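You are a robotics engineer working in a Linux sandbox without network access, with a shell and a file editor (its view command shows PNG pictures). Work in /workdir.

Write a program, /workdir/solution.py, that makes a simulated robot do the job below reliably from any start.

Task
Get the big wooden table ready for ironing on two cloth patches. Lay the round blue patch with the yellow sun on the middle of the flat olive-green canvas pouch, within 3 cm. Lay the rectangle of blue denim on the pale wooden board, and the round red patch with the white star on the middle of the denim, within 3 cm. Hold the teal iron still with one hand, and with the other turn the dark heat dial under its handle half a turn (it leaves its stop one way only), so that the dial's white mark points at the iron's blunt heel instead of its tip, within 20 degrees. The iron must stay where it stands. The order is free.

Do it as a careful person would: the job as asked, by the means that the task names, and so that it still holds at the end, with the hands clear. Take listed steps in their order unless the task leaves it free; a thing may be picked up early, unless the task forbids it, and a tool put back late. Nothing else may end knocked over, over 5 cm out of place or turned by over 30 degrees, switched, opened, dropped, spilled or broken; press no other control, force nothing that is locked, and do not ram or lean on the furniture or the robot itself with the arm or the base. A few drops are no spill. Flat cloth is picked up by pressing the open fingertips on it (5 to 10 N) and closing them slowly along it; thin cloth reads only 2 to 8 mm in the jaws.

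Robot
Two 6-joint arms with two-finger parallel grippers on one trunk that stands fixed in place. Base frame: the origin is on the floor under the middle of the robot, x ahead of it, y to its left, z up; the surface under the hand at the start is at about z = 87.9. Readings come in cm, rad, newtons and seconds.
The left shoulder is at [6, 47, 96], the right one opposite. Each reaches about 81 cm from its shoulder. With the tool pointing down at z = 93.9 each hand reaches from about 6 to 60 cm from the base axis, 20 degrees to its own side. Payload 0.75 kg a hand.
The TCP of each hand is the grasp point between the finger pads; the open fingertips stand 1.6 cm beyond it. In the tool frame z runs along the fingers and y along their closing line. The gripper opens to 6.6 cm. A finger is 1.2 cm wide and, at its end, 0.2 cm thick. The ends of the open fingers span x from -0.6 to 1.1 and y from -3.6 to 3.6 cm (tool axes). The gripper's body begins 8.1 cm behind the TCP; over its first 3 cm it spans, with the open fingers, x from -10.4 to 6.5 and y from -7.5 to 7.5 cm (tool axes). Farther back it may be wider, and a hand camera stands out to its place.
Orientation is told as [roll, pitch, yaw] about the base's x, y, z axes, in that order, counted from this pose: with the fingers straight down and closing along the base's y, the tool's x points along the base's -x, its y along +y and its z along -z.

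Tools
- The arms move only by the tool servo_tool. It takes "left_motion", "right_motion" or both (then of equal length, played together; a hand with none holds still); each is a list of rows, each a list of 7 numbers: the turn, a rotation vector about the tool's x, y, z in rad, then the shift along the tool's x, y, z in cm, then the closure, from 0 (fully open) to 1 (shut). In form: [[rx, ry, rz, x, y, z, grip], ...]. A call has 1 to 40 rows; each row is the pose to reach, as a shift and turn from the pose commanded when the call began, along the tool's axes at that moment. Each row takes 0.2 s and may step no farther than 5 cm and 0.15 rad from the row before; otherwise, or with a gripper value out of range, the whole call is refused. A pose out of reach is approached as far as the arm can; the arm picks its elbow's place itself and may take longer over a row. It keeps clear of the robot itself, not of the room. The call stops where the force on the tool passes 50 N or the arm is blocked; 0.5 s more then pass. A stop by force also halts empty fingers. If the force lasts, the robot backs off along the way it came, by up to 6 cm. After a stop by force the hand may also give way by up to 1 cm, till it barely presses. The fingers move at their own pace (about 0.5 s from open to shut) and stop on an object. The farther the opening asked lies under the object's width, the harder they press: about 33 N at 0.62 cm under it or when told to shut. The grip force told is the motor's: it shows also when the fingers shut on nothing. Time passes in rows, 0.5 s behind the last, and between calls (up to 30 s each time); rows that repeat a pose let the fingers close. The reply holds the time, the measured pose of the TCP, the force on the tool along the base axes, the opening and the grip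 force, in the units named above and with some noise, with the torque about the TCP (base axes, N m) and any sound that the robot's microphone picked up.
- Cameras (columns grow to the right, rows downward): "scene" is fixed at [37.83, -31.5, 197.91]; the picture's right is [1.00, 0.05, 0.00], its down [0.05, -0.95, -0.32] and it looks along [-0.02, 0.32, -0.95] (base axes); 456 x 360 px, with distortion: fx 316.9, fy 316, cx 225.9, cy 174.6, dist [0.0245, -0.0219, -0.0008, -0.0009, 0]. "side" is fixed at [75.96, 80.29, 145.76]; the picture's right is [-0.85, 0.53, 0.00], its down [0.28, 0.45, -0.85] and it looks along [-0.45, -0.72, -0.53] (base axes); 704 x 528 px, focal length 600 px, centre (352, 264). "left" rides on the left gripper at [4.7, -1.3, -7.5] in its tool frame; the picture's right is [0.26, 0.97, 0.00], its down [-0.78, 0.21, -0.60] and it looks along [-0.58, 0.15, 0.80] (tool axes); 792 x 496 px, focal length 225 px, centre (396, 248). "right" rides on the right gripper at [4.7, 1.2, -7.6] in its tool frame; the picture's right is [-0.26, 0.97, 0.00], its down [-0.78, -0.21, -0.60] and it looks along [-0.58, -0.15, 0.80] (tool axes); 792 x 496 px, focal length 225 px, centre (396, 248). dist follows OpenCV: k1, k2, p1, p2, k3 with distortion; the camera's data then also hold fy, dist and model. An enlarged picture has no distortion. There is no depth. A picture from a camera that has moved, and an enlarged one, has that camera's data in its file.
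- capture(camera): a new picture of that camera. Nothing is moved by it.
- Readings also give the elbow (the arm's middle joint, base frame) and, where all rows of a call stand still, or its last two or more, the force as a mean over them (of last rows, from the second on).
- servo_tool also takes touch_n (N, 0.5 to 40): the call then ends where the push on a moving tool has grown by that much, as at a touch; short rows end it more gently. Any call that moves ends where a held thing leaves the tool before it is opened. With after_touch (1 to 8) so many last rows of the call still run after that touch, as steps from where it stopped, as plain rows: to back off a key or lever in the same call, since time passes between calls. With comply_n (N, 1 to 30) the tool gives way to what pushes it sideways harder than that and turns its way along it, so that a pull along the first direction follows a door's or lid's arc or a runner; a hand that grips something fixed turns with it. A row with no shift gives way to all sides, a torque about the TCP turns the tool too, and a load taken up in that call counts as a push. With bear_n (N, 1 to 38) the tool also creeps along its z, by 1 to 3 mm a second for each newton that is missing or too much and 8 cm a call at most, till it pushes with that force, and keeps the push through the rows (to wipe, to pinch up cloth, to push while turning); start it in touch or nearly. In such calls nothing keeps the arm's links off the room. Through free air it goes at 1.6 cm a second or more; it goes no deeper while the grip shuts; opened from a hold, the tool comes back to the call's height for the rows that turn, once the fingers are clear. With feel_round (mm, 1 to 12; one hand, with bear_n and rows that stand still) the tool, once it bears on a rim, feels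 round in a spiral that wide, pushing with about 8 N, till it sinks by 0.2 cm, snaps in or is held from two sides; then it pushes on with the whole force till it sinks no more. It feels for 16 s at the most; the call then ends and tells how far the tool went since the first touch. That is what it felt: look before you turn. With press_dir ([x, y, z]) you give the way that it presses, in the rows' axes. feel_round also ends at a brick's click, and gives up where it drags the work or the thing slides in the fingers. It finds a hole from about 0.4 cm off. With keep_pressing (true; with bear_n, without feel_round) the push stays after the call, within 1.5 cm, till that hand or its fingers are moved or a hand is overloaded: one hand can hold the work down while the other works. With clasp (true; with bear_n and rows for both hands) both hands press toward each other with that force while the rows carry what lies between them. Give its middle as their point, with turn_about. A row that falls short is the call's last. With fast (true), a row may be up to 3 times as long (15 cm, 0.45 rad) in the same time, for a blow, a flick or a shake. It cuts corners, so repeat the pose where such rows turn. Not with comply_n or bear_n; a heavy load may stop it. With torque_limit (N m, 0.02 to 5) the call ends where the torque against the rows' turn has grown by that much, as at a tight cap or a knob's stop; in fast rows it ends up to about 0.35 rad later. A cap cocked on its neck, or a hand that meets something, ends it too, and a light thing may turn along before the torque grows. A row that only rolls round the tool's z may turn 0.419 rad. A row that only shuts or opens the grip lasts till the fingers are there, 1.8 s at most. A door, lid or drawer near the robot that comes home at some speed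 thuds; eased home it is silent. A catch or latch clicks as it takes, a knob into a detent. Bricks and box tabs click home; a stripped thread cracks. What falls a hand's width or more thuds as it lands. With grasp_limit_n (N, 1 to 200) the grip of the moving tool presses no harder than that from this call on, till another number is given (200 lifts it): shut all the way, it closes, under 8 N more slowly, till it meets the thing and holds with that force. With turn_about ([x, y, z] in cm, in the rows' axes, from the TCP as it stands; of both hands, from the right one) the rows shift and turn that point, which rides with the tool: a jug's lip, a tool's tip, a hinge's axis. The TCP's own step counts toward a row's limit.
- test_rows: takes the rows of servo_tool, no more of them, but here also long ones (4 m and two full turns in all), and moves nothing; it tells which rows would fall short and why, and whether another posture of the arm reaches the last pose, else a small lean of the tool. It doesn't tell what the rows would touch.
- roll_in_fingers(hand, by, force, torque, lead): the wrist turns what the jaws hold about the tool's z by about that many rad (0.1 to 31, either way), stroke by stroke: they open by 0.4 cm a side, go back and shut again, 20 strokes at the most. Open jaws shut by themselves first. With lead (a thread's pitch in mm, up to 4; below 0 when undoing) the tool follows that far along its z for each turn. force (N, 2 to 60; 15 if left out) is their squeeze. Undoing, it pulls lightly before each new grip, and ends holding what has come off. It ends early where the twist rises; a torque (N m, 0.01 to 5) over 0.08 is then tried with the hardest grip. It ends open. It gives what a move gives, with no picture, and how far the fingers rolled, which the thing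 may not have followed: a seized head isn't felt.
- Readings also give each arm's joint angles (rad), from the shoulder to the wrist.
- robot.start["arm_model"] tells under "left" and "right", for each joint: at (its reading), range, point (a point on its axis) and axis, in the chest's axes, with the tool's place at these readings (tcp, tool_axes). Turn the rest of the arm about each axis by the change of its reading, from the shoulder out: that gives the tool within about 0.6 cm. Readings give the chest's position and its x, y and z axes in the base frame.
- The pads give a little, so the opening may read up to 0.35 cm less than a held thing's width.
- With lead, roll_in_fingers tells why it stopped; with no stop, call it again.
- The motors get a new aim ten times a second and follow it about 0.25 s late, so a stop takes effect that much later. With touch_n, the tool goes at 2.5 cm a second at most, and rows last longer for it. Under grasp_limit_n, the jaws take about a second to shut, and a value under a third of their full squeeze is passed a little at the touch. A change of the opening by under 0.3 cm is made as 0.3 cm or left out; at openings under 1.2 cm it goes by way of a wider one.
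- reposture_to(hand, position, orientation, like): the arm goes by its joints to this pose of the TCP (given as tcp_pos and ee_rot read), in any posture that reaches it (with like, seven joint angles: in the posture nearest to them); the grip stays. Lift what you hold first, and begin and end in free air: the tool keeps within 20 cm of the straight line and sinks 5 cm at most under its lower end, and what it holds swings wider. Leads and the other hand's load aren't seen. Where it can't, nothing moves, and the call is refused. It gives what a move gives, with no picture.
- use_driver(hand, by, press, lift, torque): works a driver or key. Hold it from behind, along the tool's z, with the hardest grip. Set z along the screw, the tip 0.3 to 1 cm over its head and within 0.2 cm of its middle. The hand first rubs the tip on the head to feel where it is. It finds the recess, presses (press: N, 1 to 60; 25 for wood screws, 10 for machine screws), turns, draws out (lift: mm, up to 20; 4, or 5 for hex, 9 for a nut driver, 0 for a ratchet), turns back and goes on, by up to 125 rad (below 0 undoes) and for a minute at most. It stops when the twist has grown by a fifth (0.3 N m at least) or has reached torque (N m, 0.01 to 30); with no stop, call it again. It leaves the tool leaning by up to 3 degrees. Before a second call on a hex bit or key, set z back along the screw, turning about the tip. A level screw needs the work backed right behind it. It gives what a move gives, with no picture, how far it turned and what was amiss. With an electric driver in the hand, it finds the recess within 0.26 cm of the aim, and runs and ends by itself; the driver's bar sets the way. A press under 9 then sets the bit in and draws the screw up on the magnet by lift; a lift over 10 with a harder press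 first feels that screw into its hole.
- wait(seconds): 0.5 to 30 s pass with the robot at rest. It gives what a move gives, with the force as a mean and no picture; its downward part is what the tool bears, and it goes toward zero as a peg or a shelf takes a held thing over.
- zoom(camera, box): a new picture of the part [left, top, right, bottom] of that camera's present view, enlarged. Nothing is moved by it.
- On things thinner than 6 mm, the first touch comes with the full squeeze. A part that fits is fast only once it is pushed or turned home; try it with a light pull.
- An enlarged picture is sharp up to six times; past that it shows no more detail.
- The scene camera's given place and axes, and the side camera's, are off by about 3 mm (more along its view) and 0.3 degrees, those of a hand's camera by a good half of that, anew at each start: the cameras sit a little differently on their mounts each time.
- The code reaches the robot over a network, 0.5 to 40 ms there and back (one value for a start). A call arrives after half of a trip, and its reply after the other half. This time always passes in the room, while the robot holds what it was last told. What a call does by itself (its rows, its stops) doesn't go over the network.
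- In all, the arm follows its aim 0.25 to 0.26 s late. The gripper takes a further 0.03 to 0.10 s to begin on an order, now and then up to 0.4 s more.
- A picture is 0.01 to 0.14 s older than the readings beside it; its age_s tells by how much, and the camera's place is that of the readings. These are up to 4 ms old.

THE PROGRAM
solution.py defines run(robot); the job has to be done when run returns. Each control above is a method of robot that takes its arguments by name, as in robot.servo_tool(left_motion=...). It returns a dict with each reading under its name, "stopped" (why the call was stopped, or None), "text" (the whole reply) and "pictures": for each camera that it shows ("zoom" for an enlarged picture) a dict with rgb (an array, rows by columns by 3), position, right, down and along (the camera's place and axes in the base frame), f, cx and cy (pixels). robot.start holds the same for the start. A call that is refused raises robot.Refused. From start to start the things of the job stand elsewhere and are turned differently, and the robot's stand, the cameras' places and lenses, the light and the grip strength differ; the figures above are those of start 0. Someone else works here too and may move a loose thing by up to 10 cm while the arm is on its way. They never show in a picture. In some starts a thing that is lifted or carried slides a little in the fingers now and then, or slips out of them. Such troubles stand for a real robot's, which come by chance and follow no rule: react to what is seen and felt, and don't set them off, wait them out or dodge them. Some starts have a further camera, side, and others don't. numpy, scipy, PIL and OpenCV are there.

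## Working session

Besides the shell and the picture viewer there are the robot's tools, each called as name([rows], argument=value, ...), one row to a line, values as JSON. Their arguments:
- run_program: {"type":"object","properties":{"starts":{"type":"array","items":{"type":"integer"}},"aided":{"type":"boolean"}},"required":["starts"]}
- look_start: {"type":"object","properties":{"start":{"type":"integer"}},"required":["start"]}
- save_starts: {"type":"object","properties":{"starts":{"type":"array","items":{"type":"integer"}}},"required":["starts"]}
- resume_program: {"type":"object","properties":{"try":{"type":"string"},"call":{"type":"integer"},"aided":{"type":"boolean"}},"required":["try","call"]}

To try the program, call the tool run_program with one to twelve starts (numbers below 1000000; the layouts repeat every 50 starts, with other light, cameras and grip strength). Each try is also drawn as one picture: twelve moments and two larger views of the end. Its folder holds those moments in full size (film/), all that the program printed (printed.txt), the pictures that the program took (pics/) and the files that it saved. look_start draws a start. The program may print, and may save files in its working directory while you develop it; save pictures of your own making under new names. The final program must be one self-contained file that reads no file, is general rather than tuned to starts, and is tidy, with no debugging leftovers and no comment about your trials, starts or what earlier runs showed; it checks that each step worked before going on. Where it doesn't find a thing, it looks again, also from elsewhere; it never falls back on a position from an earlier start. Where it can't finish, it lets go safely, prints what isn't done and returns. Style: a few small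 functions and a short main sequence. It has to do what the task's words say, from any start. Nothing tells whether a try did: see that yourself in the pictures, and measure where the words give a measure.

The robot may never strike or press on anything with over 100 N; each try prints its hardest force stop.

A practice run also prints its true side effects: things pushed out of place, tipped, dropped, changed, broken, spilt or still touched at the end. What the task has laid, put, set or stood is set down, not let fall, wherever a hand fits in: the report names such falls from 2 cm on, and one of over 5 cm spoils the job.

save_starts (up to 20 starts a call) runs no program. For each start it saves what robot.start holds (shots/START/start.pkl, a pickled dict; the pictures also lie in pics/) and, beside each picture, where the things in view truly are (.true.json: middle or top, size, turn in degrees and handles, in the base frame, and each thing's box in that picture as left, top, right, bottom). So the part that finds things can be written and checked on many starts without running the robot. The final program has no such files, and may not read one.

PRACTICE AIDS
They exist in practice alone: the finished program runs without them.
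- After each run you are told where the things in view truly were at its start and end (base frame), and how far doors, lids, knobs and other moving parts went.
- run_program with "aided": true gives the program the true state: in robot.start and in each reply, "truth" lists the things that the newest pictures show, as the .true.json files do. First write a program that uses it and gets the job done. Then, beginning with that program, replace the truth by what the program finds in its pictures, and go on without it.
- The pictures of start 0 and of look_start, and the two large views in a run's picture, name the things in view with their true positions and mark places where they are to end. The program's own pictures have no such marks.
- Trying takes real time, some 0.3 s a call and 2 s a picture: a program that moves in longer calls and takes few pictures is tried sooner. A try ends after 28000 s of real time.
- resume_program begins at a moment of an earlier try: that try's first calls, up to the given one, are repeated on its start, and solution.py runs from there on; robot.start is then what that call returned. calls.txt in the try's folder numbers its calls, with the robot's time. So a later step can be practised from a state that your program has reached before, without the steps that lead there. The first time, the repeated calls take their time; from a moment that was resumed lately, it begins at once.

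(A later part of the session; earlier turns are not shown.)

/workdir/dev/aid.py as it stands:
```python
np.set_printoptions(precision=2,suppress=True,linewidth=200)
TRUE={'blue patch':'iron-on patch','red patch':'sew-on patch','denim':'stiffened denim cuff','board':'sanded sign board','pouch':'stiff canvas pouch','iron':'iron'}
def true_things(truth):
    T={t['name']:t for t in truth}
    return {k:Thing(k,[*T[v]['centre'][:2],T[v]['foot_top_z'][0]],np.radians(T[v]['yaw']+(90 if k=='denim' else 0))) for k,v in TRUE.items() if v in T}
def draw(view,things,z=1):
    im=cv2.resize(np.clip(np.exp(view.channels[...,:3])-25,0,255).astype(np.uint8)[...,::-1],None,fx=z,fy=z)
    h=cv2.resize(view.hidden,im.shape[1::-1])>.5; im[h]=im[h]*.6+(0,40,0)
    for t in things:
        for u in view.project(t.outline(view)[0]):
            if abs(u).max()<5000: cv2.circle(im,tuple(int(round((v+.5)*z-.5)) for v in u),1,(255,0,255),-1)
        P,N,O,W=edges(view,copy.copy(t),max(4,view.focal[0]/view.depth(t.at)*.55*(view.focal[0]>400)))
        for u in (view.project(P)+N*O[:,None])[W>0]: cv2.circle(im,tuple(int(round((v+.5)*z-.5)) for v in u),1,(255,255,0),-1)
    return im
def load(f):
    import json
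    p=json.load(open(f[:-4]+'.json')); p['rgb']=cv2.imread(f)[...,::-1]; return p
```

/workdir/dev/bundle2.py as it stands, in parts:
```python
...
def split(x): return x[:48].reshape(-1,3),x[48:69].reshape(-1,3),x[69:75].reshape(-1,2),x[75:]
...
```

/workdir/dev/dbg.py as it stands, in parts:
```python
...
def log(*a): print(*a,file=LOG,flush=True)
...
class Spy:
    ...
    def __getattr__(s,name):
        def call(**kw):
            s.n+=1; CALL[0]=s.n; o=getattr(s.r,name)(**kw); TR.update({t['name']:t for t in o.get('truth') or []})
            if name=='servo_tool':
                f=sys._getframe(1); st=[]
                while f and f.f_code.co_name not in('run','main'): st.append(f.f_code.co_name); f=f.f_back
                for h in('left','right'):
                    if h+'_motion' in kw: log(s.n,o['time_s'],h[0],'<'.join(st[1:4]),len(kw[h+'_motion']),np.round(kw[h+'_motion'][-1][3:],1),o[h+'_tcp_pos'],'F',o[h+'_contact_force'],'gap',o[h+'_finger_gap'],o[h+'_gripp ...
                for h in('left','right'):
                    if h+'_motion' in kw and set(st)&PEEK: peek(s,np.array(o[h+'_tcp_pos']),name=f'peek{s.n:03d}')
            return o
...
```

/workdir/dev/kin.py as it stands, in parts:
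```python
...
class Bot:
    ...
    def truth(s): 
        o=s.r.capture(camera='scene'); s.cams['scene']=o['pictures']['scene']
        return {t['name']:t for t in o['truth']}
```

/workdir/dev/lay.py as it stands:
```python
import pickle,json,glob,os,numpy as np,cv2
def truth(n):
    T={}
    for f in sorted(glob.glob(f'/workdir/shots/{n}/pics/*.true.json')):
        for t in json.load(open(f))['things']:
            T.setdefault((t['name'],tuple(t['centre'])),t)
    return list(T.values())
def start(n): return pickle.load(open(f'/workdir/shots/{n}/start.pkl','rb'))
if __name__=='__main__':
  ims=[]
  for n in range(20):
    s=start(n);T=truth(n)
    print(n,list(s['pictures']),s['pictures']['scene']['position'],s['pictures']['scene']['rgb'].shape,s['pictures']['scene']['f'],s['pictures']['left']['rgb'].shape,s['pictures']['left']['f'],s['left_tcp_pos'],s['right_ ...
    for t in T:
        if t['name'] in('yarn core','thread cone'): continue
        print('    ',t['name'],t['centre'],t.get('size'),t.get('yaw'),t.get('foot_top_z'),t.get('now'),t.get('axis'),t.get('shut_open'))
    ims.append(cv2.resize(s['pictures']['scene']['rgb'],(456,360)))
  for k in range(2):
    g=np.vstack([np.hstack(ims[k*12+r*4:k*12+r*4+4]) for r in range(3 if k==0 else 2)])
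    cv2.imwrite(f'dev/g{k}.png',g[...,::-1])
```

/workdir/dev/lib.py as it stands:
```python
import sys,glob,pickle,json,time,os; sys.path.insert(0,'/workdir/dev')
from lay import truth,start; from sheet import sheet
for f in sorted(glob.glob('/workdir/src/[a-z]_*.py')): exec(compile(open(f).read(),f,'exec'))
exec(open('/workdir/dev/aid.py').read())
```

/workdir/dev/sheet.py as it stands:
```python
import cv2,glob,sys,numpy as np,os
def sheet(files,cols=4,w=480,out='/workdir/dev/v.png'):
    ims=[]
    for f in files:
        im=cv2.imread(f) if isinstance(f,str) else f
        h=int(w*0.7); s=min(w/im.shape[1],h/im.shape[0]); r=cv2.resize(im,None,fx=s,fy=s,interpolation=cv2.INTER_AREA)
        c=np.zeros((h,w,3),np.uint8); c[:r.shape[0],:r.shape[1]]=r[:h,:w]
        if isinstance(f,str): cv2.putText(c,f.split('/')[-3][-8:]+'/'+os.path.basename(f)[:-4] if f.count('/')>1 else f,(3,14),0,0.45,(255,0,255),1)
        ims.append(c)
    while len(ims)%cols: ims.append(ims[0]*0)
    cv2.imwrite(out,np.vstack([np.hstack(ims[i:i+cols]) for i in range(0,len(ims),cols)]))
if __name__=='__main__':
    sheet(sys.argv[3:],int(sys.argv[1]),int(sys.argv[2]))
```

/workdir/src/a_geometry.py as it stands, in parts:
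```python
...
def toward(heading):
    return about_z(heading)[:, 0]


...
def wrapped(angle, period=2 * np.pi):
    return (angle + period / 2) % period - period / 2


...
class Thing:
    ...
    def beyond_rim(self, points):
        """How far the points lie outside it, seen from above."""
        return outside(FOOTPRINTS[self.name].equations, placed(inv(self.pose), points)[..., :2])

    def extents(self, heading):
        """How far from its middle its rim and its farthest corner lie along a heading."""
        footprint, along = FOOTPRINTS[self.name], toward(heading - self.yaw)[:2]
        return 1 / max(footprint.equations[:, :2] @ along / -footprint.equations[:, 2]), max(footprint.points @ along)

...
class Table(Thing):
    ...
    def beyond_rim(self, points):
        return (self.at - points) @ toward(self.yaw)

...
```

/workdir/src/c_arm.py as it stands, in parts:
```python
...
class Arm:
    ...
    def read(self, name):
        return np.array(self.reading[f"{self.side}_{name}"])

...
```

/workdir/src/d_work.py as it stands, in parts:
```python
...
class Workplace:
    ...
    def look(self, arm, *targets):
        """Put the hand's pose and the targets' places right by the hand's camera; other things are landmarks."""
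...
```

```bash
cd /workdir && n=$(dev/lg 047_start7 | grep -n "SETBACK the denim is not" | cut -d: -f1); W=200 dev/lg 047_start7 $((n-16)) $((n+2))
```

```text
191 326.7 r play 7 [-1.1 0. 5.3 0.8] [34.89,-29.54,91.78] gap 1.36 0.1  err [0. 0.2 0.1] [ 4 2 -6 0 5 9]
192 327.6 r play 2 [ 0.3 -0. -0.4 0.8] [34.76,-29.78,91.58] gap 1.36 0.2  err [-0.1 -0.1 -0.1] [-2 2 2 4 3 -9]
193 328.5 r play 2 [-0.1 -0.5 -0.9 0.8] [34.88,-29.86,91.7] gap 1.36 0.1  err [-0.1 -0.2 -0. ] [-2 -2 4 0 0 1]
 look 71 [-0.1 -0.1 -0.2] [ 0.2 -0.4 -0. ] denim m1.00 s0.60 at [ 34.2 -29.9] 5 d0.1 true [34.4,-29.4,88.4] yaw -85.0 |tab 0.7 0.5 |iro 0.8 0.1 |boa 1.0 0.4 |red 1.0 0.4
195 330.3 r play 3 [-0.2 0.4 2.5 0.8] [35.14,-29.55,90.58] gap 1.36 0.1  err [0.3 0.2 0.2] [ 2 0 -8 -3 -2 2]
196 331.2 r play 2 [0.1 0.4 0. 0.8] [34.72,-29.77,90.22] gap 1.36 0.0  err [-0.2 -0. -0.2] [ 0 0 5 3 -2 -4]
197 332.1 r play 2 [ 0.1 -0.7 -0.8 0.8] [34.87,-29.91,90.36] gap 1.36 0.0  err [-0. -0.2 -0.1] [ 0 2 0 -7 2 2]
198 334.6 r play 10 [-0. 0. 0.3 0.8] [35.15,-29.76,90.18] gap 1.43 1.8 
 look 72 [-0. 0.1 -0. ] [-0.1 -0. 0.2] denim m1.00 s0.65 at [ 34.3 -29.7] 5 d0.2 true [34.4,-29.4,88.4] yaw -85.0 |tab 0.7 0.5 |boa 1.0 0.3 |red 0.9 0.4
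200 337.0 r play 6 [-1.4 3.6 0.4 0.8] [32.4,-29.92,90.2] gap 1.35 0.1  err [ 0.8 -0.4 -0. ] [-13 1 -1 -19 -17 5]
 look 73 [-0.1 0.3 0.1] [ 0.1 0.1 -0.5] denim m0.98 s0.60 at [ 34.1 -29.5] 5 d2.7 true [34.4,-29.4,88.4] yaw -85.0 |tab 0.8 0.6 |boa 1.0 0.3
202 339.9 r play 6 [-1.2 3.1 -0.1 0.8] [28.93,-29.82,90.1] gap 1.34 3.8  err [-0.1 0.2 -0.1] [ 5 4 -1 3 0 0]
 look 74 [-0.2 -0.1 -0. ] [ 0.1 -0. -0.4] denim m1.00 s0.74 at [ 33.7 -29.5] 5 d3.0 true [34.1,-29.3,88.4] yaw -84.0 |tab 0.5 0.3 |boa 1.0 0.3
204 342.1 r play 5 [-1. 2.7 -0.1 0.8] [25.12,-29.95,89.1] gap 1.33 0.0 heard=thud,thud err [-0.9 -0.1 -1.1] [10 23 17 17 -2 0]
 look 75 [ 0. -0.2 0. ] [-0.1 -0.5 0.2] denim m0.00 s0.69 at [ 29.8 -29.6] 5 d0.0 true [22.0,-25.7,0.4] yaw -91.0 tilt 180 |tab 1.0 0.2 |boa 1.0 0.2
 look 76 [ 0.3 -0.4 -0.5] [ 2.3 -0.2 -4.3] denim m0.00 s0.61 at [ 29.8 -29.6] 5 d0.0 true [22.0,-25.7,0.4] yaw -91.0 tilt 180 |tab 1.0 0.2 |boa 1.0 0.2
SETBACK the denim is not where it was
206 346.4 r play 10 [ 0.1 -0.2 -8. 0.8] [25.25,-29.73,96.86] gap 1.29 0.1  err [-0.1 0.1 0.8] [ 2 -26 -3 0 4 0] err [-0. -0.4 -0.8] [-42 22 10 38 4 -27]
223 370.8 l play 39 [ 24.1 -35.5 3.7 0. ] [31.28,22.22,111.69] gap 6.6 0.0  err [ 0.2 -0.4 -0.6] [-16 19 -5 22 0 -14]
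```

```bash
cd /workdir && grep -E "^(19[5-9]|20[0-4]) " runs/047_start7/log.txt | cut -c1-150; echo; for r in runs/04[57]_*; do echo $r; grep -E "slide<|<slide |look.*(denim|red patch) m" $r/log.txt | grep -A3 "touch_down<slide" | sed -E 's/.*(touch_down|glide).* (\[[^]]*\]) \[[^]]*, ([0-9.]*)\] F \[.*, (.*)\] gap.*/\1 \2 z\3 F\4/; s/.*\] (denim|red).* (d[0-9.]*) true.*/\1 \2/' | tr '\n' ' ' | tr -s ' '; echo; done
```

```text
195 330.3 r play<follow<glide 3 [-0.2  0.4  2.5  0.8] [35.14, -29.55, 90.58] F [2.8, 0.8, 6.5] gap 1.36 0.1 
196 331.2 r play<follow<glide 2 [0.1 0.4 0.  0.8] [34.72, -29.77, 90.22] F [3.3, 2.7, 1.4] gap 1.36 0.0 
197 332.1 r play<follow<glide 2 [ 0.1 -0.7 -0.8  0.8] [34.87, -29.91, 90.36] F [-4.2, -3.3, -5.7] gap 1.36 0.0 
198 334.6 r play<follow<touch_down 10 [-0.   0.   0.3  0.8] [35.15, -29.76, 90.18] F [-5.5, -2.5, 7.4] gap 1.43 1.8 
200 337.0 r play<follow<glide 6 [-1.4  3.6  0.4  0.8] [32.4, -29.92, 90.2] F [21.2, 5.9, 9.7] gap 1.35 0.1 
202 339.9 r play<follow<glide 6 [-1.2  3.1 -0.1  0.8] [28.93, -29.82, 90.1] F [17.6, 3.8, 7.5] gap 1.34 3.8 
204 342.1 r play<follow<glide 5 [-1.   2.7 -0.1  0.8] [25.12, -29.95, 89.1] F [10.4, 8.2, -1.0] gap 1.33 0.0  heard=thud, thud

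runs/045_start1

runs/045_start16

runs/045_start2

runs/045_start27

runs/045_start29

runs/045_start9

runs/047_start10

runs/047_start11

runs/047_start27

runs/047_start4

runs/047_start5

runs/047_start6

runs/047_start7

runs/047_start8
```

```bash
cd /workdir && cat > dev/sl.py <<'EOF'
import re,sys,glob,numpy as np
for r in sorted(sum([glob.glob(f'/workdir/runs/{a}*') for a in sys.argv[1:]],[])):
    out=[]; on=0; last=None
    for l in open(r+'/log.txt'):
        m=re.match(r'(\d+) \S+ ([lr]) (\S+) \d+ \[([^\]]*)\] \[([^\]]*)\] F \[([^\]]*)\] gap (\S+)',l)
        if m:
            p=np.array(m[5].split(','),float); F=np.array(m[6].split(','),float)
            if 'touch_down' in m[3] and 1<float(m[7])<2: on=1; out.append(f'\n   {m[1]} dz{p[2]-last[2]:.1f} F{F[2]:.0f}')
            elif 'lift_off' in m[3] or float(m[7])>2: on=0
            elif on: out.append(f'| {np.linalg.norm((p-last)[:2]):.1f} dz{p[2]-last[2]:.1f} F{F[2]:.0f}')
            last=p
        m=re.match(r'  look.*\] (denim|red patch) m.* d(\S+) true',l)
        if m and on: out.append(f'{m[1][0]}{m[2]}')
    print(r[14:],*out)
EOF
python3 dev/sl.py 045 047; sed -i "s/'<'.join(st\[1:4\])/'<'.join([x for x in st if x not in('play','follow','g','<lambda>')][:3])/" dev/dbg.py; grep -n "_survey" dev/*.py
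```

```text
045_start1 
   173 dz-0.4 F10 d0.1 | 12.1 dz-0.0 F10 d0.2 | 0.6 dz-0.0 F16 d0.1 
   217 dz-0.3 F12 r0.3 | 6.6 dz0.1 F12 r0.4 | 1.3 dz-0.0 F13 r0.1
045_start16 
   165 dz-0.5 F6 d0.2 | 4.0 dz-0.0 F9 d0.1 | 0.3 dz0.0 F7 d0.1 
   208 dz-0.3 F10 r0.1 | 9.8 dz-0.0 F9 r0.0
045_start2 
   174 dz-0.2 F8 d0.1 | 7.3 dz0.0 F11 d0.2 
   218 dz-0.1 F10 r0.3 | 2.3 dz0.0 F11 r0.1 | 0.6 dz0.0 F11 r0.1
045_start27 
   415 dz-0.3 F9 d0.1 | 3.7 dz-0.0 F11 d0.1 | 0.4 dz0.0 F11 d0.1 
   461 dz-0.3 F9 r0.2 | 15.4 dz-0.0 F11 r0.5 r0.6 | 0.1 dz0.0 F10 
   485 dz-0.3 F6 r0.3 | 4.0 dz-0.0 F10 r0.3 | 1.0 dz0.0 F11 r0.2
045_start29 
   199 dz-0.3 F10 d0.1 | 11.9 dz-0.0 F8 d0.9 | 1.3 dz0.0 F11 d0.2 | 0.5 dz-0.0 F10 d0.1 
   246 dz-0.0 F9 r0.3 | 19.5 dz0.0 F10 r0.6 | 1.4 dz0.0 F9 r0.3 | 1.3 dz0.0 F3 r0.4 | 0.1 dz-0.0 F17
045_start9 
   208 dz-0.1 F10 d0.0 | 18.4 dz-0.0 F11 d0.1 d0.1 | 0.3 dz6.3 F-9 | 40.7 dz17.9 F-9 | 1.8 dz0.8 F-10 
   313 dz-0.3 F11 d0.1 | 4.7 dz0.1 F10 d0.5 | 1.9 dz-0.0 F10 d0.4 | 0.6 dz-0.0 F12 d0.4 
   378 dz-0.1 F9 r0.1 | 4.4 dz0.0 F12 r0.3 | 1.1 dz0.0 F2 r0.4
047_start10 
   157 dz-0.2 F9 d0.0 | 2.7 dz0.0 F11 d2.6 | 4.7 dz-0.3 F2 d0.6 d0.6 | 0.3 dz7.1 F-10 | 38.3 dz17.9 F-8 | 0.3 dz0.1 F-7 | 0.0 dz0.0 F-7 | 38.1 dz-18.5 F6 | 0.7 dz-0.3 F6 d0.0 | 0.8 dz-4.2 F7 | 0.3 dz-0.2 F3 d0.2 | 0.1 dz-1.3 F6 
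   182 dz-0.3 F11 d0.0 | 1.9 dz0.0 F12 d1.8 | 3.0 dz-0.1 F10 d2.7 | 3.8 dz-1.0 F-3 d2.4 | 1.4 dz-0.6 F-1 
   238 dz-0.3 F6 r0.2 | 4.6 dz-0.0 F11 r0.4 | 1.3 dz0.0 F11 r0.4 | 0.1 dz-0.0 F10 r0.3 | 0.2 dz0.0 F10
047_start11 
   400 dz0.0 F10 d0.0 | 3.1 dz0.0 F11 d0.2 | 0.8 dz0.0 F12 d0.1 
   469 dz0.0 F9 r0.0 | 2.1 dz-0.0 F10 r0.3 | 0.8 dz0.0 F11 r0.1
047_start27 
   220 dz-0.4 F10 d0.1 | 3.6 dz-0.0 F11 d0.2 | 0.5 dz0.0 F10 d0.1 
   265 dz-0.2 F8 r0.1 | 15.5 dz-0.0 F9 r0.5 r0.6 | 1.0 dz6.8 F-10 | 44.2 dz17.9 F-6 | 1.9 dz0.6 F-3 | 0.0 dz0.0 F-3 | 45.3 dz-18.7 F3 | 1.8 dz-0.8 F2 r0.4 | 0.4 dz-4.9 F7 | 0.4 dz0.2 F-1 r0.1 | 0.2 dz-1.1 F12 | 0.0 dz-0.0 F16 | 0.0 dz0.0 F18 
   289 dz0.0 F9 r0.2 | 3.8 dz-0.0 F12 r0.2 | 0.7 dz-0.0 F11 r0.2 | 0.2 dz-0.0 F10 r0.2 | 0.1 dz0.0 F11
047_start4 
   168 dz-0.2 F13 d0.1 | 5.1 dz0.0 F10 d0.4 | 0.7 dz-0.0 F13 d0.3 
   245 dz-0.1 F18 r0.0 | 7.9 dz-0.0 F9 r1.0 | 1.9 dz-0.0 F11 r0.3
047_start5 
   172 dz-0.2 F9 d0.3 | 3.2 dz0.0 F10 d0.1 
   213 dz0.0 F10 r0.1 | 2.5 dz0.0 F8 r0.2 | 0.6 dz-0.0 F9 r0.1
047_start6 
   177 dz-0.5 F8 d0.0 | 4.3 dz-0.0 F10 d0.3 | 0.7 dz0.0 F7 d0.2 
   222 dz-0.4 F8 r0.1 | 4.6 dz0.0 F11 r0.3 | 0.6 dz-0.0 F11 r0.2
047_start7 
   198 dz-0.2 F7 d0.2 | 2.8 dz0.0 F10 d2.7 | 3.5 dz-0.1 F8 d3.0 | 3.8 dz-1.0 F-1 d0.0 d0.0 | 0.3 dz7.8 F-8 | 34.5 dz17.5 F-5 | 1.2 dz0.4 F-8
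047_start8 
   168 dz-0.3 F10 d0.1 | 3.7 dz-0.0 F10 d0.0 | 0.6 dz-0.0 F12 d0.0 
   215 dz-0.1 F9 r0.1 | 4.4 dz0.0 F11 r0.3 | 0.5 dz-0.0 F10 r0.2
dev/m6.py:8:_survey=Workplace.survey
dev/m6.py:10:    _survey(w); log('SURVEY',*[f'{n} {off_centre(w,n):.1f}' for n in BASES],'dial',round(np.degrees(w.dial_turn)),w.mark_seen)
dev/m9.py:8:_survey=Workplace.survey
dev/m9.py:10:    _survey(w); log('SURVEY',*[f'{n} {off_centre(w,n):.1f}' for n in BASES],'dial',round(np.degrees(w.dial_turn)),w.mark_seen)
dev/sol045.py:1238:_survey=Workplace.survey
dev/sol045.py:1240:    _survey(w); log('SURVEY',*[f'{n} {off_centre(w,n):.1f}' for n in BASES],'dial',round(np.degrees(w.dial_turn)),w.mark_seen)
```

```bash
cd /workdir && W=170 dev/lg 047_start10 | grep -A14 "^157 " | head -9;  W=170 dev/lg 047_start10 | grep -A11 "^182 "; python3 dev/sheet.py 3 600 runs/047_start7/fit07{2,3,4}.jpg runs/047_start10/fit05{8,9}.jpg runs/047_start10/fit060.jpg
```

```text
157 295.3 r play 10 [ 0. -0. 0. 0.8] [35.08,-27.74,90.62] gap 1.49 2.5 
 look 54 [-0.1 -0. -0.1] [-0.2 -0. -0.2] denim m1.00 s0.67 at [ 34.7 -28.3] 86 d0.0 true [34.5,-28.1,88.9] yaw 176.0 |tab 0.7 0.5 |iro 0.5 0.3 |pou 1.0 0.2 |boa 1.0 0.3 |
159 297.6 r play 6 [-0.3 4.1 0.3 0.8] [32.37,-27.48,90.66] gap 1.27 0.0  err [ 1. -0.4 0. ] [-20 4 -5 -17 -16 -4]
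 look 55 [-0.1 0. 0. ] [ 0.1 0. -0.2] denim m1.00 s0.65 at [ 34.5 -28.3] 86 d2.6 true [34.4,-28.1,88.9] yaw 176.0 |tab 0.8 0.6 |iro 0.5 0.3 |boa 0.9 0.3 |red 1.0 0.5 |blu
161 300.5 r play 6 [-0.6 3.5 -0.2 0.8] [27.82,-26.49,90.33] gap 1.25 0.0  err [-1. 0.4 -0.3] [19 -1 11 20 1 6]
 look 56 [ 0.1 -0.1 -0. ] [0.3 0. 0.7] denim m0.28 s0.57 at [ 30. -27.8] 87 d0.6 true [33.8,-27.8,88.9] yaw 177.0 |tab 0.9 0.7 |boa 0.9 0.3 |red 1.0 0.1
 look 57 [ 0.3 -0.5 -0.3] [-0.6 1.7 0.6] denim m0.27 s0.58 at [ 30. -27.8] 87 d0.6 true [33.8,-27.8,88.9] yaw 177.0 |tab 0.8 0.7 |boa 0.8 0.3 |red 1.0 0.1
SETBACK the denim is not where it was
163 304.3 r play 10 [-0.2 -0.4 -8.2 0.8] [27.56,-26.67,97.4] gap 1.56 0.1  err [-0.2 -0.1 0.1] [ 1 1 -4 0 15 -1] err [ 0.1 -0.5 -1. ] [-59 25 16 57 -3 -48]
182 336.8 r play 10 [-0. -0. 0. 0.8] [34.32,-27.58,90.62] gap 1.58 1.1 
 look 67 [-0. -0. -0.1] [ 0. -0.1 0.1] denim m1.00 s0.67 at [ 34. -28.] 87 d0.0 true [33.8,-27.8,88.9] yaw 177.0 |tab 0.8 0.5 |iro 0.5 0.3 |pou 1.0 0.1 |boa 1.0 0.3 |red 
184 339.1 r play 5 [-0.6 3. -0.1 0.8] [32.4,-27.36,90.67] gap 1.34 0.2  err [ 1.1 -0.4 0. ] [-17 10 -12 -22 -11 2]
 look 68 [-0.1 -0. 0. ] [ 0. 0. -0.4] denim m1.00 s0.65 at [ 33.8 -28. ] 86 d1.8 true [33.7,-27.8,88.9] yaw 177.0 |tab 0.8 0.6 |iro 0.6 0.3 |boa 0.9 0.3 |red 1.0 0.5 |blu
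186 341.4 r play 5 [-0.5 2.9 -0.1 0.8] [29.49,-26.74,90.58] gap 1.75 5.6  err [-0. 0. -0.1] [ 2 3 -1 -3 1 8]
 look 69 [-0. 0.1 0. ] [ 0. -0. 0.1] denim m1.00 s0.80 at [ 33.7 -27.9] 87 d2.7 true [33.6,-27.8,88.9] yaw 177.0 |tab 0.7 0.8 |iro 0.6 0.2 |boa 0.9 0.3 |red 0.8 0.4
188 344.1 r play 5 [-0.4 2.7 -0.1 0.8] [25.74,-25.99,89.62] gap 1.51 0.1  err [-1.1 0.3 -0.9] [18 17 14 27 -5 -6]
 look 70 [-0.1 0.1 -0.1] [ 0.1 0.1 -0.2] denim m0.99 s0.63 at [ 32.2 -27.7] 86 d2.4 true [32.2,-27.6,88.9] yaw 176.0 |tab 0.4 0.6 |boa 1.0 0.2 |red 1.0 0.1
190 345.9 r play 3 [-0.2 1.3 -0. 0.8] [24.34,-25.93,88.98] gap 1.51 0.1  err [-0.1 -0.2 -0.7] [ 0 15 9 0 -11 4]
191 347.4 r play 5 [-0.6 -0.6 -6.9 0.8] [24.89,-25.33,95.82] gap 1.51 0.0  err [ 0.1 -0. 0.7] [ -4 -21 -1 2 2 -5]
 look 71 [-0.1 -0. 0.2] [-0.2 0.3 -0. ] denim m0.99 s0.96 at [ 32.3 -27.6] 86 d1.4 true [32.2,-27.6,88.9] yaw 176.0 |tab 0.4 0.6 |iro 0.6 0.1 |boa 1.0 0.6
193 349.1 r play 1 [-0. 0. 0. 0.] [24.97,-25.35,95.94] gap 6.6 0.0 [ WARN:0@0.022] global loadsave.cpp:275 findDecoder imread_('runs/047_start10/fit058.jpg'): can't open/read file: check file path/integrity
Traceback (most recent call last):
  File "/workdir/dev/sheet.py", line 13, in <module>
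    sheet(sys.argv[3:],int(sys.argv[1]),int(sys.argv[2]))
    ~~~~~^^^^^^^^^^^^^^^^^^^^^^^^^^^^^^^^^^^^^^^^^^^^^^^^
  File "/workdir/dev/sheet.py", line 6, in sheet
    h=int(w*0.7); s=min(w/im.shape[1],h/im.shape[0]); r=cv2.resize(im,None,fx=s,fy=s,interpolation=cv2.INTER_AREA)
                          ^^^^^^^^
AttributeError: 'NoneType' object has no attribute 'shape'
```

View /workdir/dev/v.png

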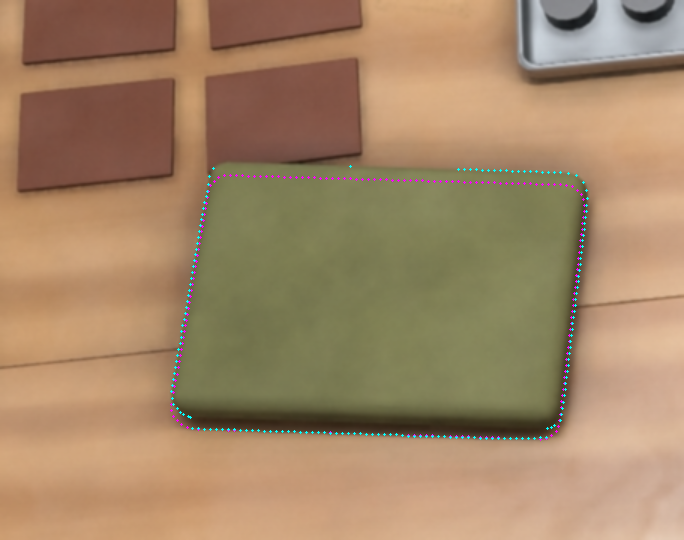

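```bash
cd /workdir && cat dev/t16.py dev/m6.py; python3 - <<'EOF'
exec(open('/workdir/dev/lib.py').read())
G=[]
for s in range(30):
    T=true_things(truth(s)); d=T['denim']; h=wrapped(T['board'].yaw-np.pi/2,np.pi)
    rim=np.array([d.at+d.extents(h+a)[0]*toward(h+a) for a in (-.42,.42)])
    G.append(T['board'].beyond_rim(rim).min())
print(np.sort(G).round(1))
EOF
```

```text
# plan every laying step offline on true places
from lib import *
class Stop(Exception): pass
def fake(s):
    class R: start=start(s)
    w=Workplace.__new__(Workplace); w.arms=[Arm(R,'left'),Arm(R,'right')]; w.missing=[]
    T=true_things(truth(s))
    for t in T.values(): t.at[2]=88
    w.things={'table':find_table(View(R.start['pictures']['scene']),88.),**T}; return w
import lib
def sl(w,a,t,stops): raise Stop([np.round(s-t.at)[:2].tolist() for s in stops])
lib.slide=sl
if __name__=='__main__':
  for s in range(30):
    w=fake(s); o=[]; t0=time.time()
    for n in ('denim','red patch'):
        a=w.arm_for(w[n],w['board'])
        try: slide_over_edge(w,a,w[n],w['table'].yaw+np.arange(-.8,.81,.1)); o.append('none')
        except (Stop,Setback) as e: o.append(a.side[0]+str(e))
        w['denim'].at=w['board'].top
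    r=[]
    for n,b in (('denim','board'),('red patch','denim'),('blue patch','pouch')):
        k=0
        for h in np.arange(0,6.2,.785):
            w[n].at=w[b].top-3.5*toward(h); a=w.arm_for(w[n]); a.set_jaws=lambda *x:(_ for _ in ()).throw(Stop())
            try: nudge(w,w[n],w[b].at)
            except Stop: k+=1
            except Setback: pass
        w[n].at=w[b].top; r.append(k)
    print(s,*o,r,round(time.time()-t0,1))
_mt=mark_turn
def mark_turn(view,iron,expected):
    t=_mt(view,iron,expected); NP[0]+=1; log('   MARK',NP[0],None if t is None else round(np.degrees(t)),'exp',round(np.degrees(expected)),'true',TR.get('iron heat dial',{}).get('now'))
    cv2.imwrite(f'mark{NP[0]:03d}.jpg',draw(view,[iron])); return t
_init=Setback.__init__
def _si(s,*a): log('SETBACK',*a); _init(s,*a)
Setback.__init__=_si
_survey=Workplace.survey
def survey(w):
    _survey(w); log('SURVEY',*[f'{n} {off_centre(w,n):.1f}' for n in BASES],'dial',round(np.degrees(w.dial_turn)),w.mark_seen)
Workplace.survey=survey
_run=run
def run(robot):
    _run(Spy(robot))
[0.7 0.7 1.7 1.7 1.9 2.1 2.3 3.  3.  3.1 3.3 3.4 3.5 3.6 3.8 3.8 3.9 3.9 3.9 4.  4.  4.2 4.5 5.  5.2 5.5 7.3 7.6 8.3 9.5]
```

```bash
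cd /workdir && for s in 27 6 7; do W=190 dev/lg 047_start$s | grep -B3 "SETBACK the .* patch is not where"; done; W=150 dev/lg 047_start4 | grep -B12 -A4 "SETBACK the right"
```

```text
267 470.2 r play 22 [-4. 15.9 -0.4 0.8] [34.8,-21.56,89.85] gap 1.6 3.6  err [ 0.9 -0.2 0. ] [-10 8 -12 -20 -8 2]
 look 90 [-0.1 0.4 0. ] [-0.3 -0.5 -0. ] red patch m0.15 s0.48 at [ 34.5 -22.1] 4 d0.5 true [37.8,-21.4,88.3] yaw -92.0 tilt 4 |tab 0.9 0.6 |iro 0.8 0.1
 look 91 [0.2 0.3 0.1] [-0.1 0. -2.4] red patch m0.10 s0.57 at [ 35.2 -22.8] 4 d0.6 true [37.8,-21.4,88.3] yaw -92.0 tilt 4 |tab 0.9 0.6 |iro 0.8 0.1
SETBACK the red patch is not where it was
128 241.2 l play 7 [-0.2 -0.6 5.3 0. ] [34.55,41.97,91.04] gap 6.56 0.1  err [ 0.1 -0.2 -0. ] [-1 4 -3 -6 0 3]
 look 48 [ 0.5 0.3 -0.3] [-0.5 -0.4 -1.2] blue patch m0.09 s0.87 at [32.1 43.5] 4 d0.6 true [36.1,48.1,88.2] yaw -158.0 |tab 1.0 0.2 |iro 0.8 0.2 |pou 0.9 0.3
 look 49 [ 0.6 -0.2 -0. ] [-0.8 -0.6 0. ] blue patch m0.19 s0.69 at [32.8 46.2] 3 d2.3 true [36.1,48.1,88.2] yaw -158.0 |tab 1.0 0.2 |iro 0.8 0.2 |pou 0.9 0.3
SETBACK the blue patch is not where it was
147 243.0 l play 6 [-0.4 0.6 4.5 0. ] [40.38,31.97,91.69] gap 6.6 0.1  err [-0.1 -0.2 0. ] [-3 0 0 -2 3 -1]
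 look 52 [-0. 0.2 0.1] [ 0. 0.4 -0.1] blue patch m0.02 s1.00 at [38.7 33.7] 1 d0.6 true [41.1,26.1,88.4] yaw 109.0 |tab 1.0 0.2 |iro 0.4 0.2 |pou 0.8 0.7
 look 53 [ 0.5 0.4 -0.1] [ 1. 1.3 -2.1] blue patch m0.00 s1.00 at [38.7 34.3] 1 d0.0 true [41.1,26.1,88.4] yaw 109.0 |tab 1.0 0.3 |iro 0.1 0.3 |pou 0.7 0.7
SETBACK the blue patch is not where it was
254 474.0 r play 40 [-2.9 6.3 1.4 0. ] [18.77,-6.65,94.44] gap 6.56 0.0 
255 475.3 r play 4 [-0.1 0. -0.2 0. ] [18.57,-6.57,94.5] gap 6.56 0.0  err [0.2 0.2 0.3] [ 0 4 -8 -14 13 5]
 look 86 [-0.3 -0.1 0.3] [-0.4 4. 0.2] red patch m0.97 s1.00 at [26.3 -4.7] -5 d0.1 true [26.3,-5.1,88.3] yaw 160.0 |tab 0.7 0.5 |iro 0.6 0.7
257 478.4 r play 9 [0.5 5.3 6.6 0. ] [20.89,-6.25,87.82] gap 6.56 0.0  err [0.1 0.1 0.2] [-1 -3 -2 -1 3 3]
258 479.3 r play 2 [0.1 0.3 0. 0. ] [20.87,-6.25,87.7] gap 6.56 0.0  err [0.1 0. 0. ] [-1 0 0 -3 0 -1]
 look 87 [-1.2 0.1 -0.6] [ 0.7 -1.5 1.5] red patch m0.71 s1.00 at [26. -4.1] -4 d0.7 true [26.3,-5.1,88.3] yaw 160.0 |tab 0.7 0.8 |iro 0.3 0.4 |boa 1.
260 481.9 r play 7 [-0.4 -3.6 4.3 0. ] [25.57,-5.52,88.01] gap 6.54 0.0  err [-0.6 0.2 -0. ] [15 2 0 1 7 -3]
261 482.9 r play 2 [ 0.2 -0.9 0.1 0. ] [25.63,-5.53,88.0] gap 6.56 0.0  err [-0.6 0.1 -0. ] [ 11 0 -3 13 2 -10]
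262 483.9 r play 2 [ 0.6 -0. 0.5 0. ] [25.64,-5.53,88.0] gap 6.56 0.2  err [-0.5 0.1 -0.1] [10 -1 0 12 -1 -9]
263 485.6 r play 6 [-0.1 -4.5 -2.3 0. ] [25.71,-5.87,89.34] gap 6.61 0.4  err [-0.5 -0.1 -2.6] [ 1 40 12 14 -35 51]
264 486.9 r play 4 [-0.2 -2.5 -1.1 0. ] [25.62,-5.81,89.87] gap 6.61 1.4  err [-0.6 -0.1 -2.1] [10 40 4 11 -7 14]
265 487.9 r play 4 [-0. -2.1 -0.7 0. ] [25.61,-5.83,89.89] gap 6.56 0.4 stopped in row 3 (right hand): the force on the tool passed its limit at 50 N 
SETBACK the right arm was stopped: stopped in row 3 (right hand): the force on the tool passed its limit at 50 N (the readings are from after the stop
266 490.4 r play 10 [-0.1 0. -7.1 0. ] [19.97,-6.41,92.65] gap 6.56 0.1 stops so far=1,the hardest at 50 N err [-0. -0.2 -1.3] [ 0 27 4 3 -5 3] err [ 
SURVEY blue patch 0.8 denim 1.2 red patch 28.5 dial 180 True
276 509.5 r play 1 [0. 0. 0. 0.] [20.87,-65.82,113.65] gap 6.56 0.1 stops so far=1,the hardest at 50 N
277 518.4 r play 40 [13.7 35.6 13.3 0. ] [39.31,-32.63,100.59] gap 6.56 0.1 stops so far=1,the hardest at 50 N
```

```bash
cd /workdir && python3 dev/sheet.py 2 800 runs/047_start4/fit08{6,7}.jpg runs/047_start27/fit090.jpg $(ls runs/047_start11/film/* | tail -1); W=170 dev/lg 047_start11 | grep -B14 -A4 "SETBACK the left"; grep "fit [0-9]* | blue" runs/047_start11/log.txt | grep "at .4" | cut -c1-130 | head -8
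```

```text
SURVEY blue patch 16.9 denim 17.0 red patch 14.5 dial 182 True
132 230.7 l play 1 [-0. 0. -0. 0.] [22.22,63.51,116.21] gap 6.59 0.1 
133 237.5 l play 31 [ -2.5 -23.4 22.3 0. ] [42.8,47.7,97.42] gap 6.59 0.1  err [-0. -0.1 -0.5] [-11 9 4 17 -5 -14]
 look 47 [ 0.8 -0.6 0.7] [ 0.8 -1.1 0.3] blue patch m0.93 s1.00 at [39.4 50.1] -2 d0.1 true [39.3,49.8,89.1] yaw -78.0 |tab 1.0 0.2 |pou 1.0 0.7
135 240.2 l play 7 [1.4 0.3 5.4 0. ] [41.94,48.18,92.21] gap 6.59 0.1  err [ 0.1 -0.1 0.3] [ 0 -1 -8 -3 10 -3]
136 241.2 l play 2 [0.2 0.1 0.3 0. ] [41.78,48.31,91.68] gap 6.59 0.1  err [-0.1 0. -0.3] [ 0 0 9 0 -12 0]
137 242.1 l play 2 [-0.4 0.2 -0.7 0. ] [41.98,48.41,92.06] gap 6.59 0.1  err [0.1 0.1 0.1] [ 0 0 -4 3 1 0]
 look 48 [ 0. -0.1 -0.2] [ 0.3 -0.5 -0.3] blue patch m1.00 s1.00 at [39.6 50. ] -4 d0.2 true [39.3,49.8,89.1] yaw -78.0 |pou 0.8 0.7
139 244.1 l play 3 [ 0.2 -0.4 1.7 0. ] [41.81,48.13,90.8] gap 6.59 0.1  err [-0.1 -0.1 -0. ] [ 1 0 0 -5 5 3]
140 246.6 l play 10 [-0. 0. -0. 0.] [41.83,48.16,90.66] gap 6.59 0.0 
141 248.6 l play 7 [ 2.4 -0. -0.1 0. ] [40.47,48.72,90.65] gap 6.59 0.1  err [ 0.7 -0.6 0.1] [-15 11 -17 -10 -6 13]
142 249.7 l play 1 [-0. -0. -0. 1.] [40.4,48.81,90.65] gap 6.53 9.4 
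143 251.0 l play 4 [-0.6 -0.2 -4.9 1. ] [39.97,49.21,94.18] gap 6.53 9.8  err [-0.4 0.5 0. ] [ 8 -4 4 12 12 -20]
144 255.2 l play 21 [-17.6 -1.5 1.8 1. ] [51.1,42.09,95.22] gap 4.32 0.0 stopped in row 14 (left hand): the held thing left the tool; the commanded pose is now the measur
SETBACK the left arm was stopped: stopped in row 14 (left hand): the held thing left the tool; the commanded pose is now the measured one
145 257.8 l play 10 [ 0. -0. 0. 1.] [51.15,42.02,94.62] gap 0.0 3.2 
146 258.5 l play 1 [ 0. -0. 0. 1.] [51.14,42.02,94.6] gap 0.0 4.2 
147 259.6 l play 1 [ 0. -0. 0. 0.] [51.15,42.04,94.53] gap 6.59 0.1 
148 262.1 l play 10 [-0.2 -0.9 -8.6 0. ] [50.83,41.99,101.19] gap 6.59 0.1  err [-0.2 0.1 -0.4] [ 1 -4 20 0 -13 1] err [-0.4 0.2 -0.4] [ 65 -2 14 -54 -1 59]
  fit 53 | blue patch m0.57 s1.00 at [46.42 46.98 88.  ] -1 true [45.9, 46.7, 90.5] yaw -117.0 tilt 23 
  fit 57 | blue patch m0.57 s1.00 at [46.42 46.99 88.  ] -1 true [45.9, 46.7, 90.5] yaw -117.0 tilt 23 
  fit 78 | blue patch m0.57 s1.00 at [46.42 46.98 88.  ] -1 true [45.9, 46.7, 90.5] yaw -117.0 tilt 23 
  fit 82 | blue patch m0.57 s1.00 at [46.42 46.99 88.  ] -1 true [45.9, 46.7, 90.5] yaw -117.0 tilt 23 
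  fit 103 | blue patch m0.57 s1.00 at [46.42 46.98 88.  ] -1 true [45.9, 46.7, 90.5] yaw -117.0 tilt 23 
  fit 107 | blue patch m0.57 s1.00 at [46.42 46.98 88.  ] -1 true [45.9, 46.7, 90.5] yaw -117.0 tilt 23 
  fit 128 | blue patch m0.57 s1.00 at [46.41 46.98 88.  ] -1 true [45.9, 46.7, 90.5] yaw -117.0 tilt 23 
  fit 132 | blue patch m0.57 s1.00 at [46.41 46.98 88.  ] -1 true [45.9, 46.7, 90.5] yaw -117.0 tilt 23 
```

View /workdir/dev/v.png

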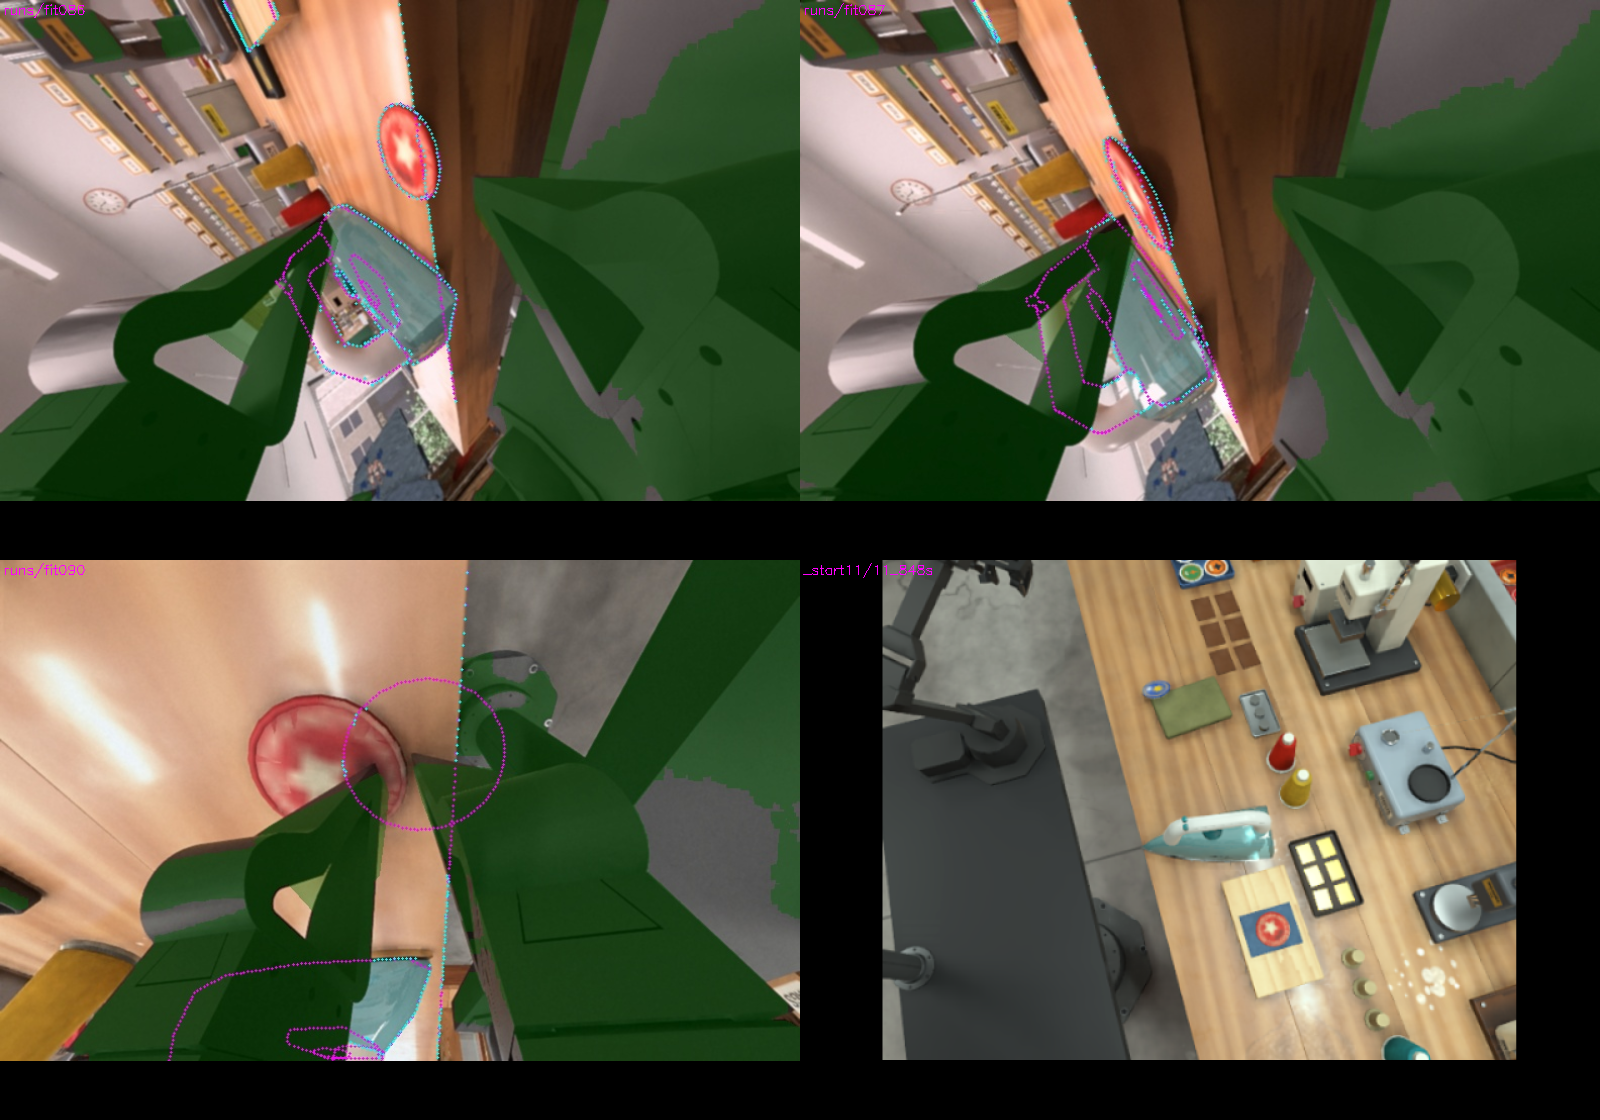

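```bash
cd /workdir && python3 - <<'EOF'
import re,glob
for r in sorted(glob.glob('runs/04[57]*')+glob.glob('runs/038*')):
    o=[];s=0;p=0
    for l in open(r+'/log.txt'):
        if l.startswith('SURVEY') and ('True' in l or '038' in r): s=1
        m=re.match(r'(\d+) \S+ ([lr]) \S+ \d+ \[.* (\S+) *\] \[.*\] F .* gap (\S+) (\S+)',l)
        if m and s:
            c=m[3] in('1.','1.0')
            if c: o.append(m[4]+('' if p else f'({float(m[5]):.0f})'))
            elif p: o.append('|')
            p=c
    print(r[5:],*o[:34])
EOF
```

```text
038_start0 0.18(33) 0.18 0.18 0.18 | 0.28(33) 0.28 0.28 0.28 |
038_start16 0.19(33) 0.18 0.18 0.18 0.18 |
038_start27 0.2(34) 0.17 0.17 0.17 |
038_start3 0.2(27) 0.2 0.2 0.2 | 0.24(27) 0.24 0.24 0.24 |
045_start1 6.31(13) 6.31 6.31 6.31 6.31 6.31 6.31 6.39 | 0.23(21) 0.2 0.2 0.2 | 0.29(21) 0.29 0.29 0.29 |
045_start16 5.8(9) 5.79 5.78 5.78 5.78 5.74 5.73 5.73 5.78 | 0.19(33) 0.18 0.18 0.18 | 0.24(33) 0.24 0.24 0.24 0.25 0.26 0.26 |
045_start2 6.51(12) 6.51 6.51 6.51 6.51 6.53 | 0.21(25) 0.18 0.18 0.18 0.21 0.21 | 0.25(25) 0.25 0.25 0.25 0.25 |
045_start27
045_start29 6.48(12) 6.48 6.48 6.46 6.45 6.5 | 0.19(30) 0.19 0.19 0.19 | 0.27(29) 0.3 0.27 0.27 0.27 |
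045_start9 6.31(10) 6.31 6.31 6.31 6.3 6.35 | 0.18(33) 0.18 0.18 0.18 0.18 | 0.24(33) 0.24 0.24 0.24 |
047_start10 6.48(10) 6.48 6.48 6.48 6.48 6.48 6.48 6.53 | 0.19(27) 0.19 0.19 0.19 0.19 | 0.24(28) 0.24 0.24 0.24 |
047_start11 6.53(9) 6.53 4.32 0.0 0.0 | 0.19(33) 0.19 0.19 0.19 | 0.29(33) 0.29 0.29 0.29 |
047_start27 6.5(10) 6.5 6.5 6.5 6.5 6.5 6.52 | 0.2(33) 0.17 0.17 0.17 | 0.28(33) 0.28 0.28 0.28 0.28 0.28 |
047_start4 6.19(12) 6.19 6.19 6.19 6.17 6.21 | 0.2(24) 0.19 0.19 0.19 | 0.29(24) 0.29 0.29 0.29 |
047_start5 6.51(10) 6.51 6.51 6.51 6.51 6.53 | 0.19(33) 0.19 0.19 0.19 | 0.23(33) 0.23 0.23 0.23 |
047_start6 6.5(10) 6.5 6.5 6.5 6.49 6.52 | 0.18(33) 0.18 0.18 0.18 0.18 | 0.28(33) 0.28 0.28 0.28 0.28 |
047_start7 6.42(9) 6.4 6.4 6.4 6.4 6.4 6.44 |
047_start8 6.42(12) 6.42 6.42 6.42 6.42 6.45 | 0.18(31) 0.18 0.18 0.18 0.21 | 0.23(31) 0.23 0.23 0.23 |
```

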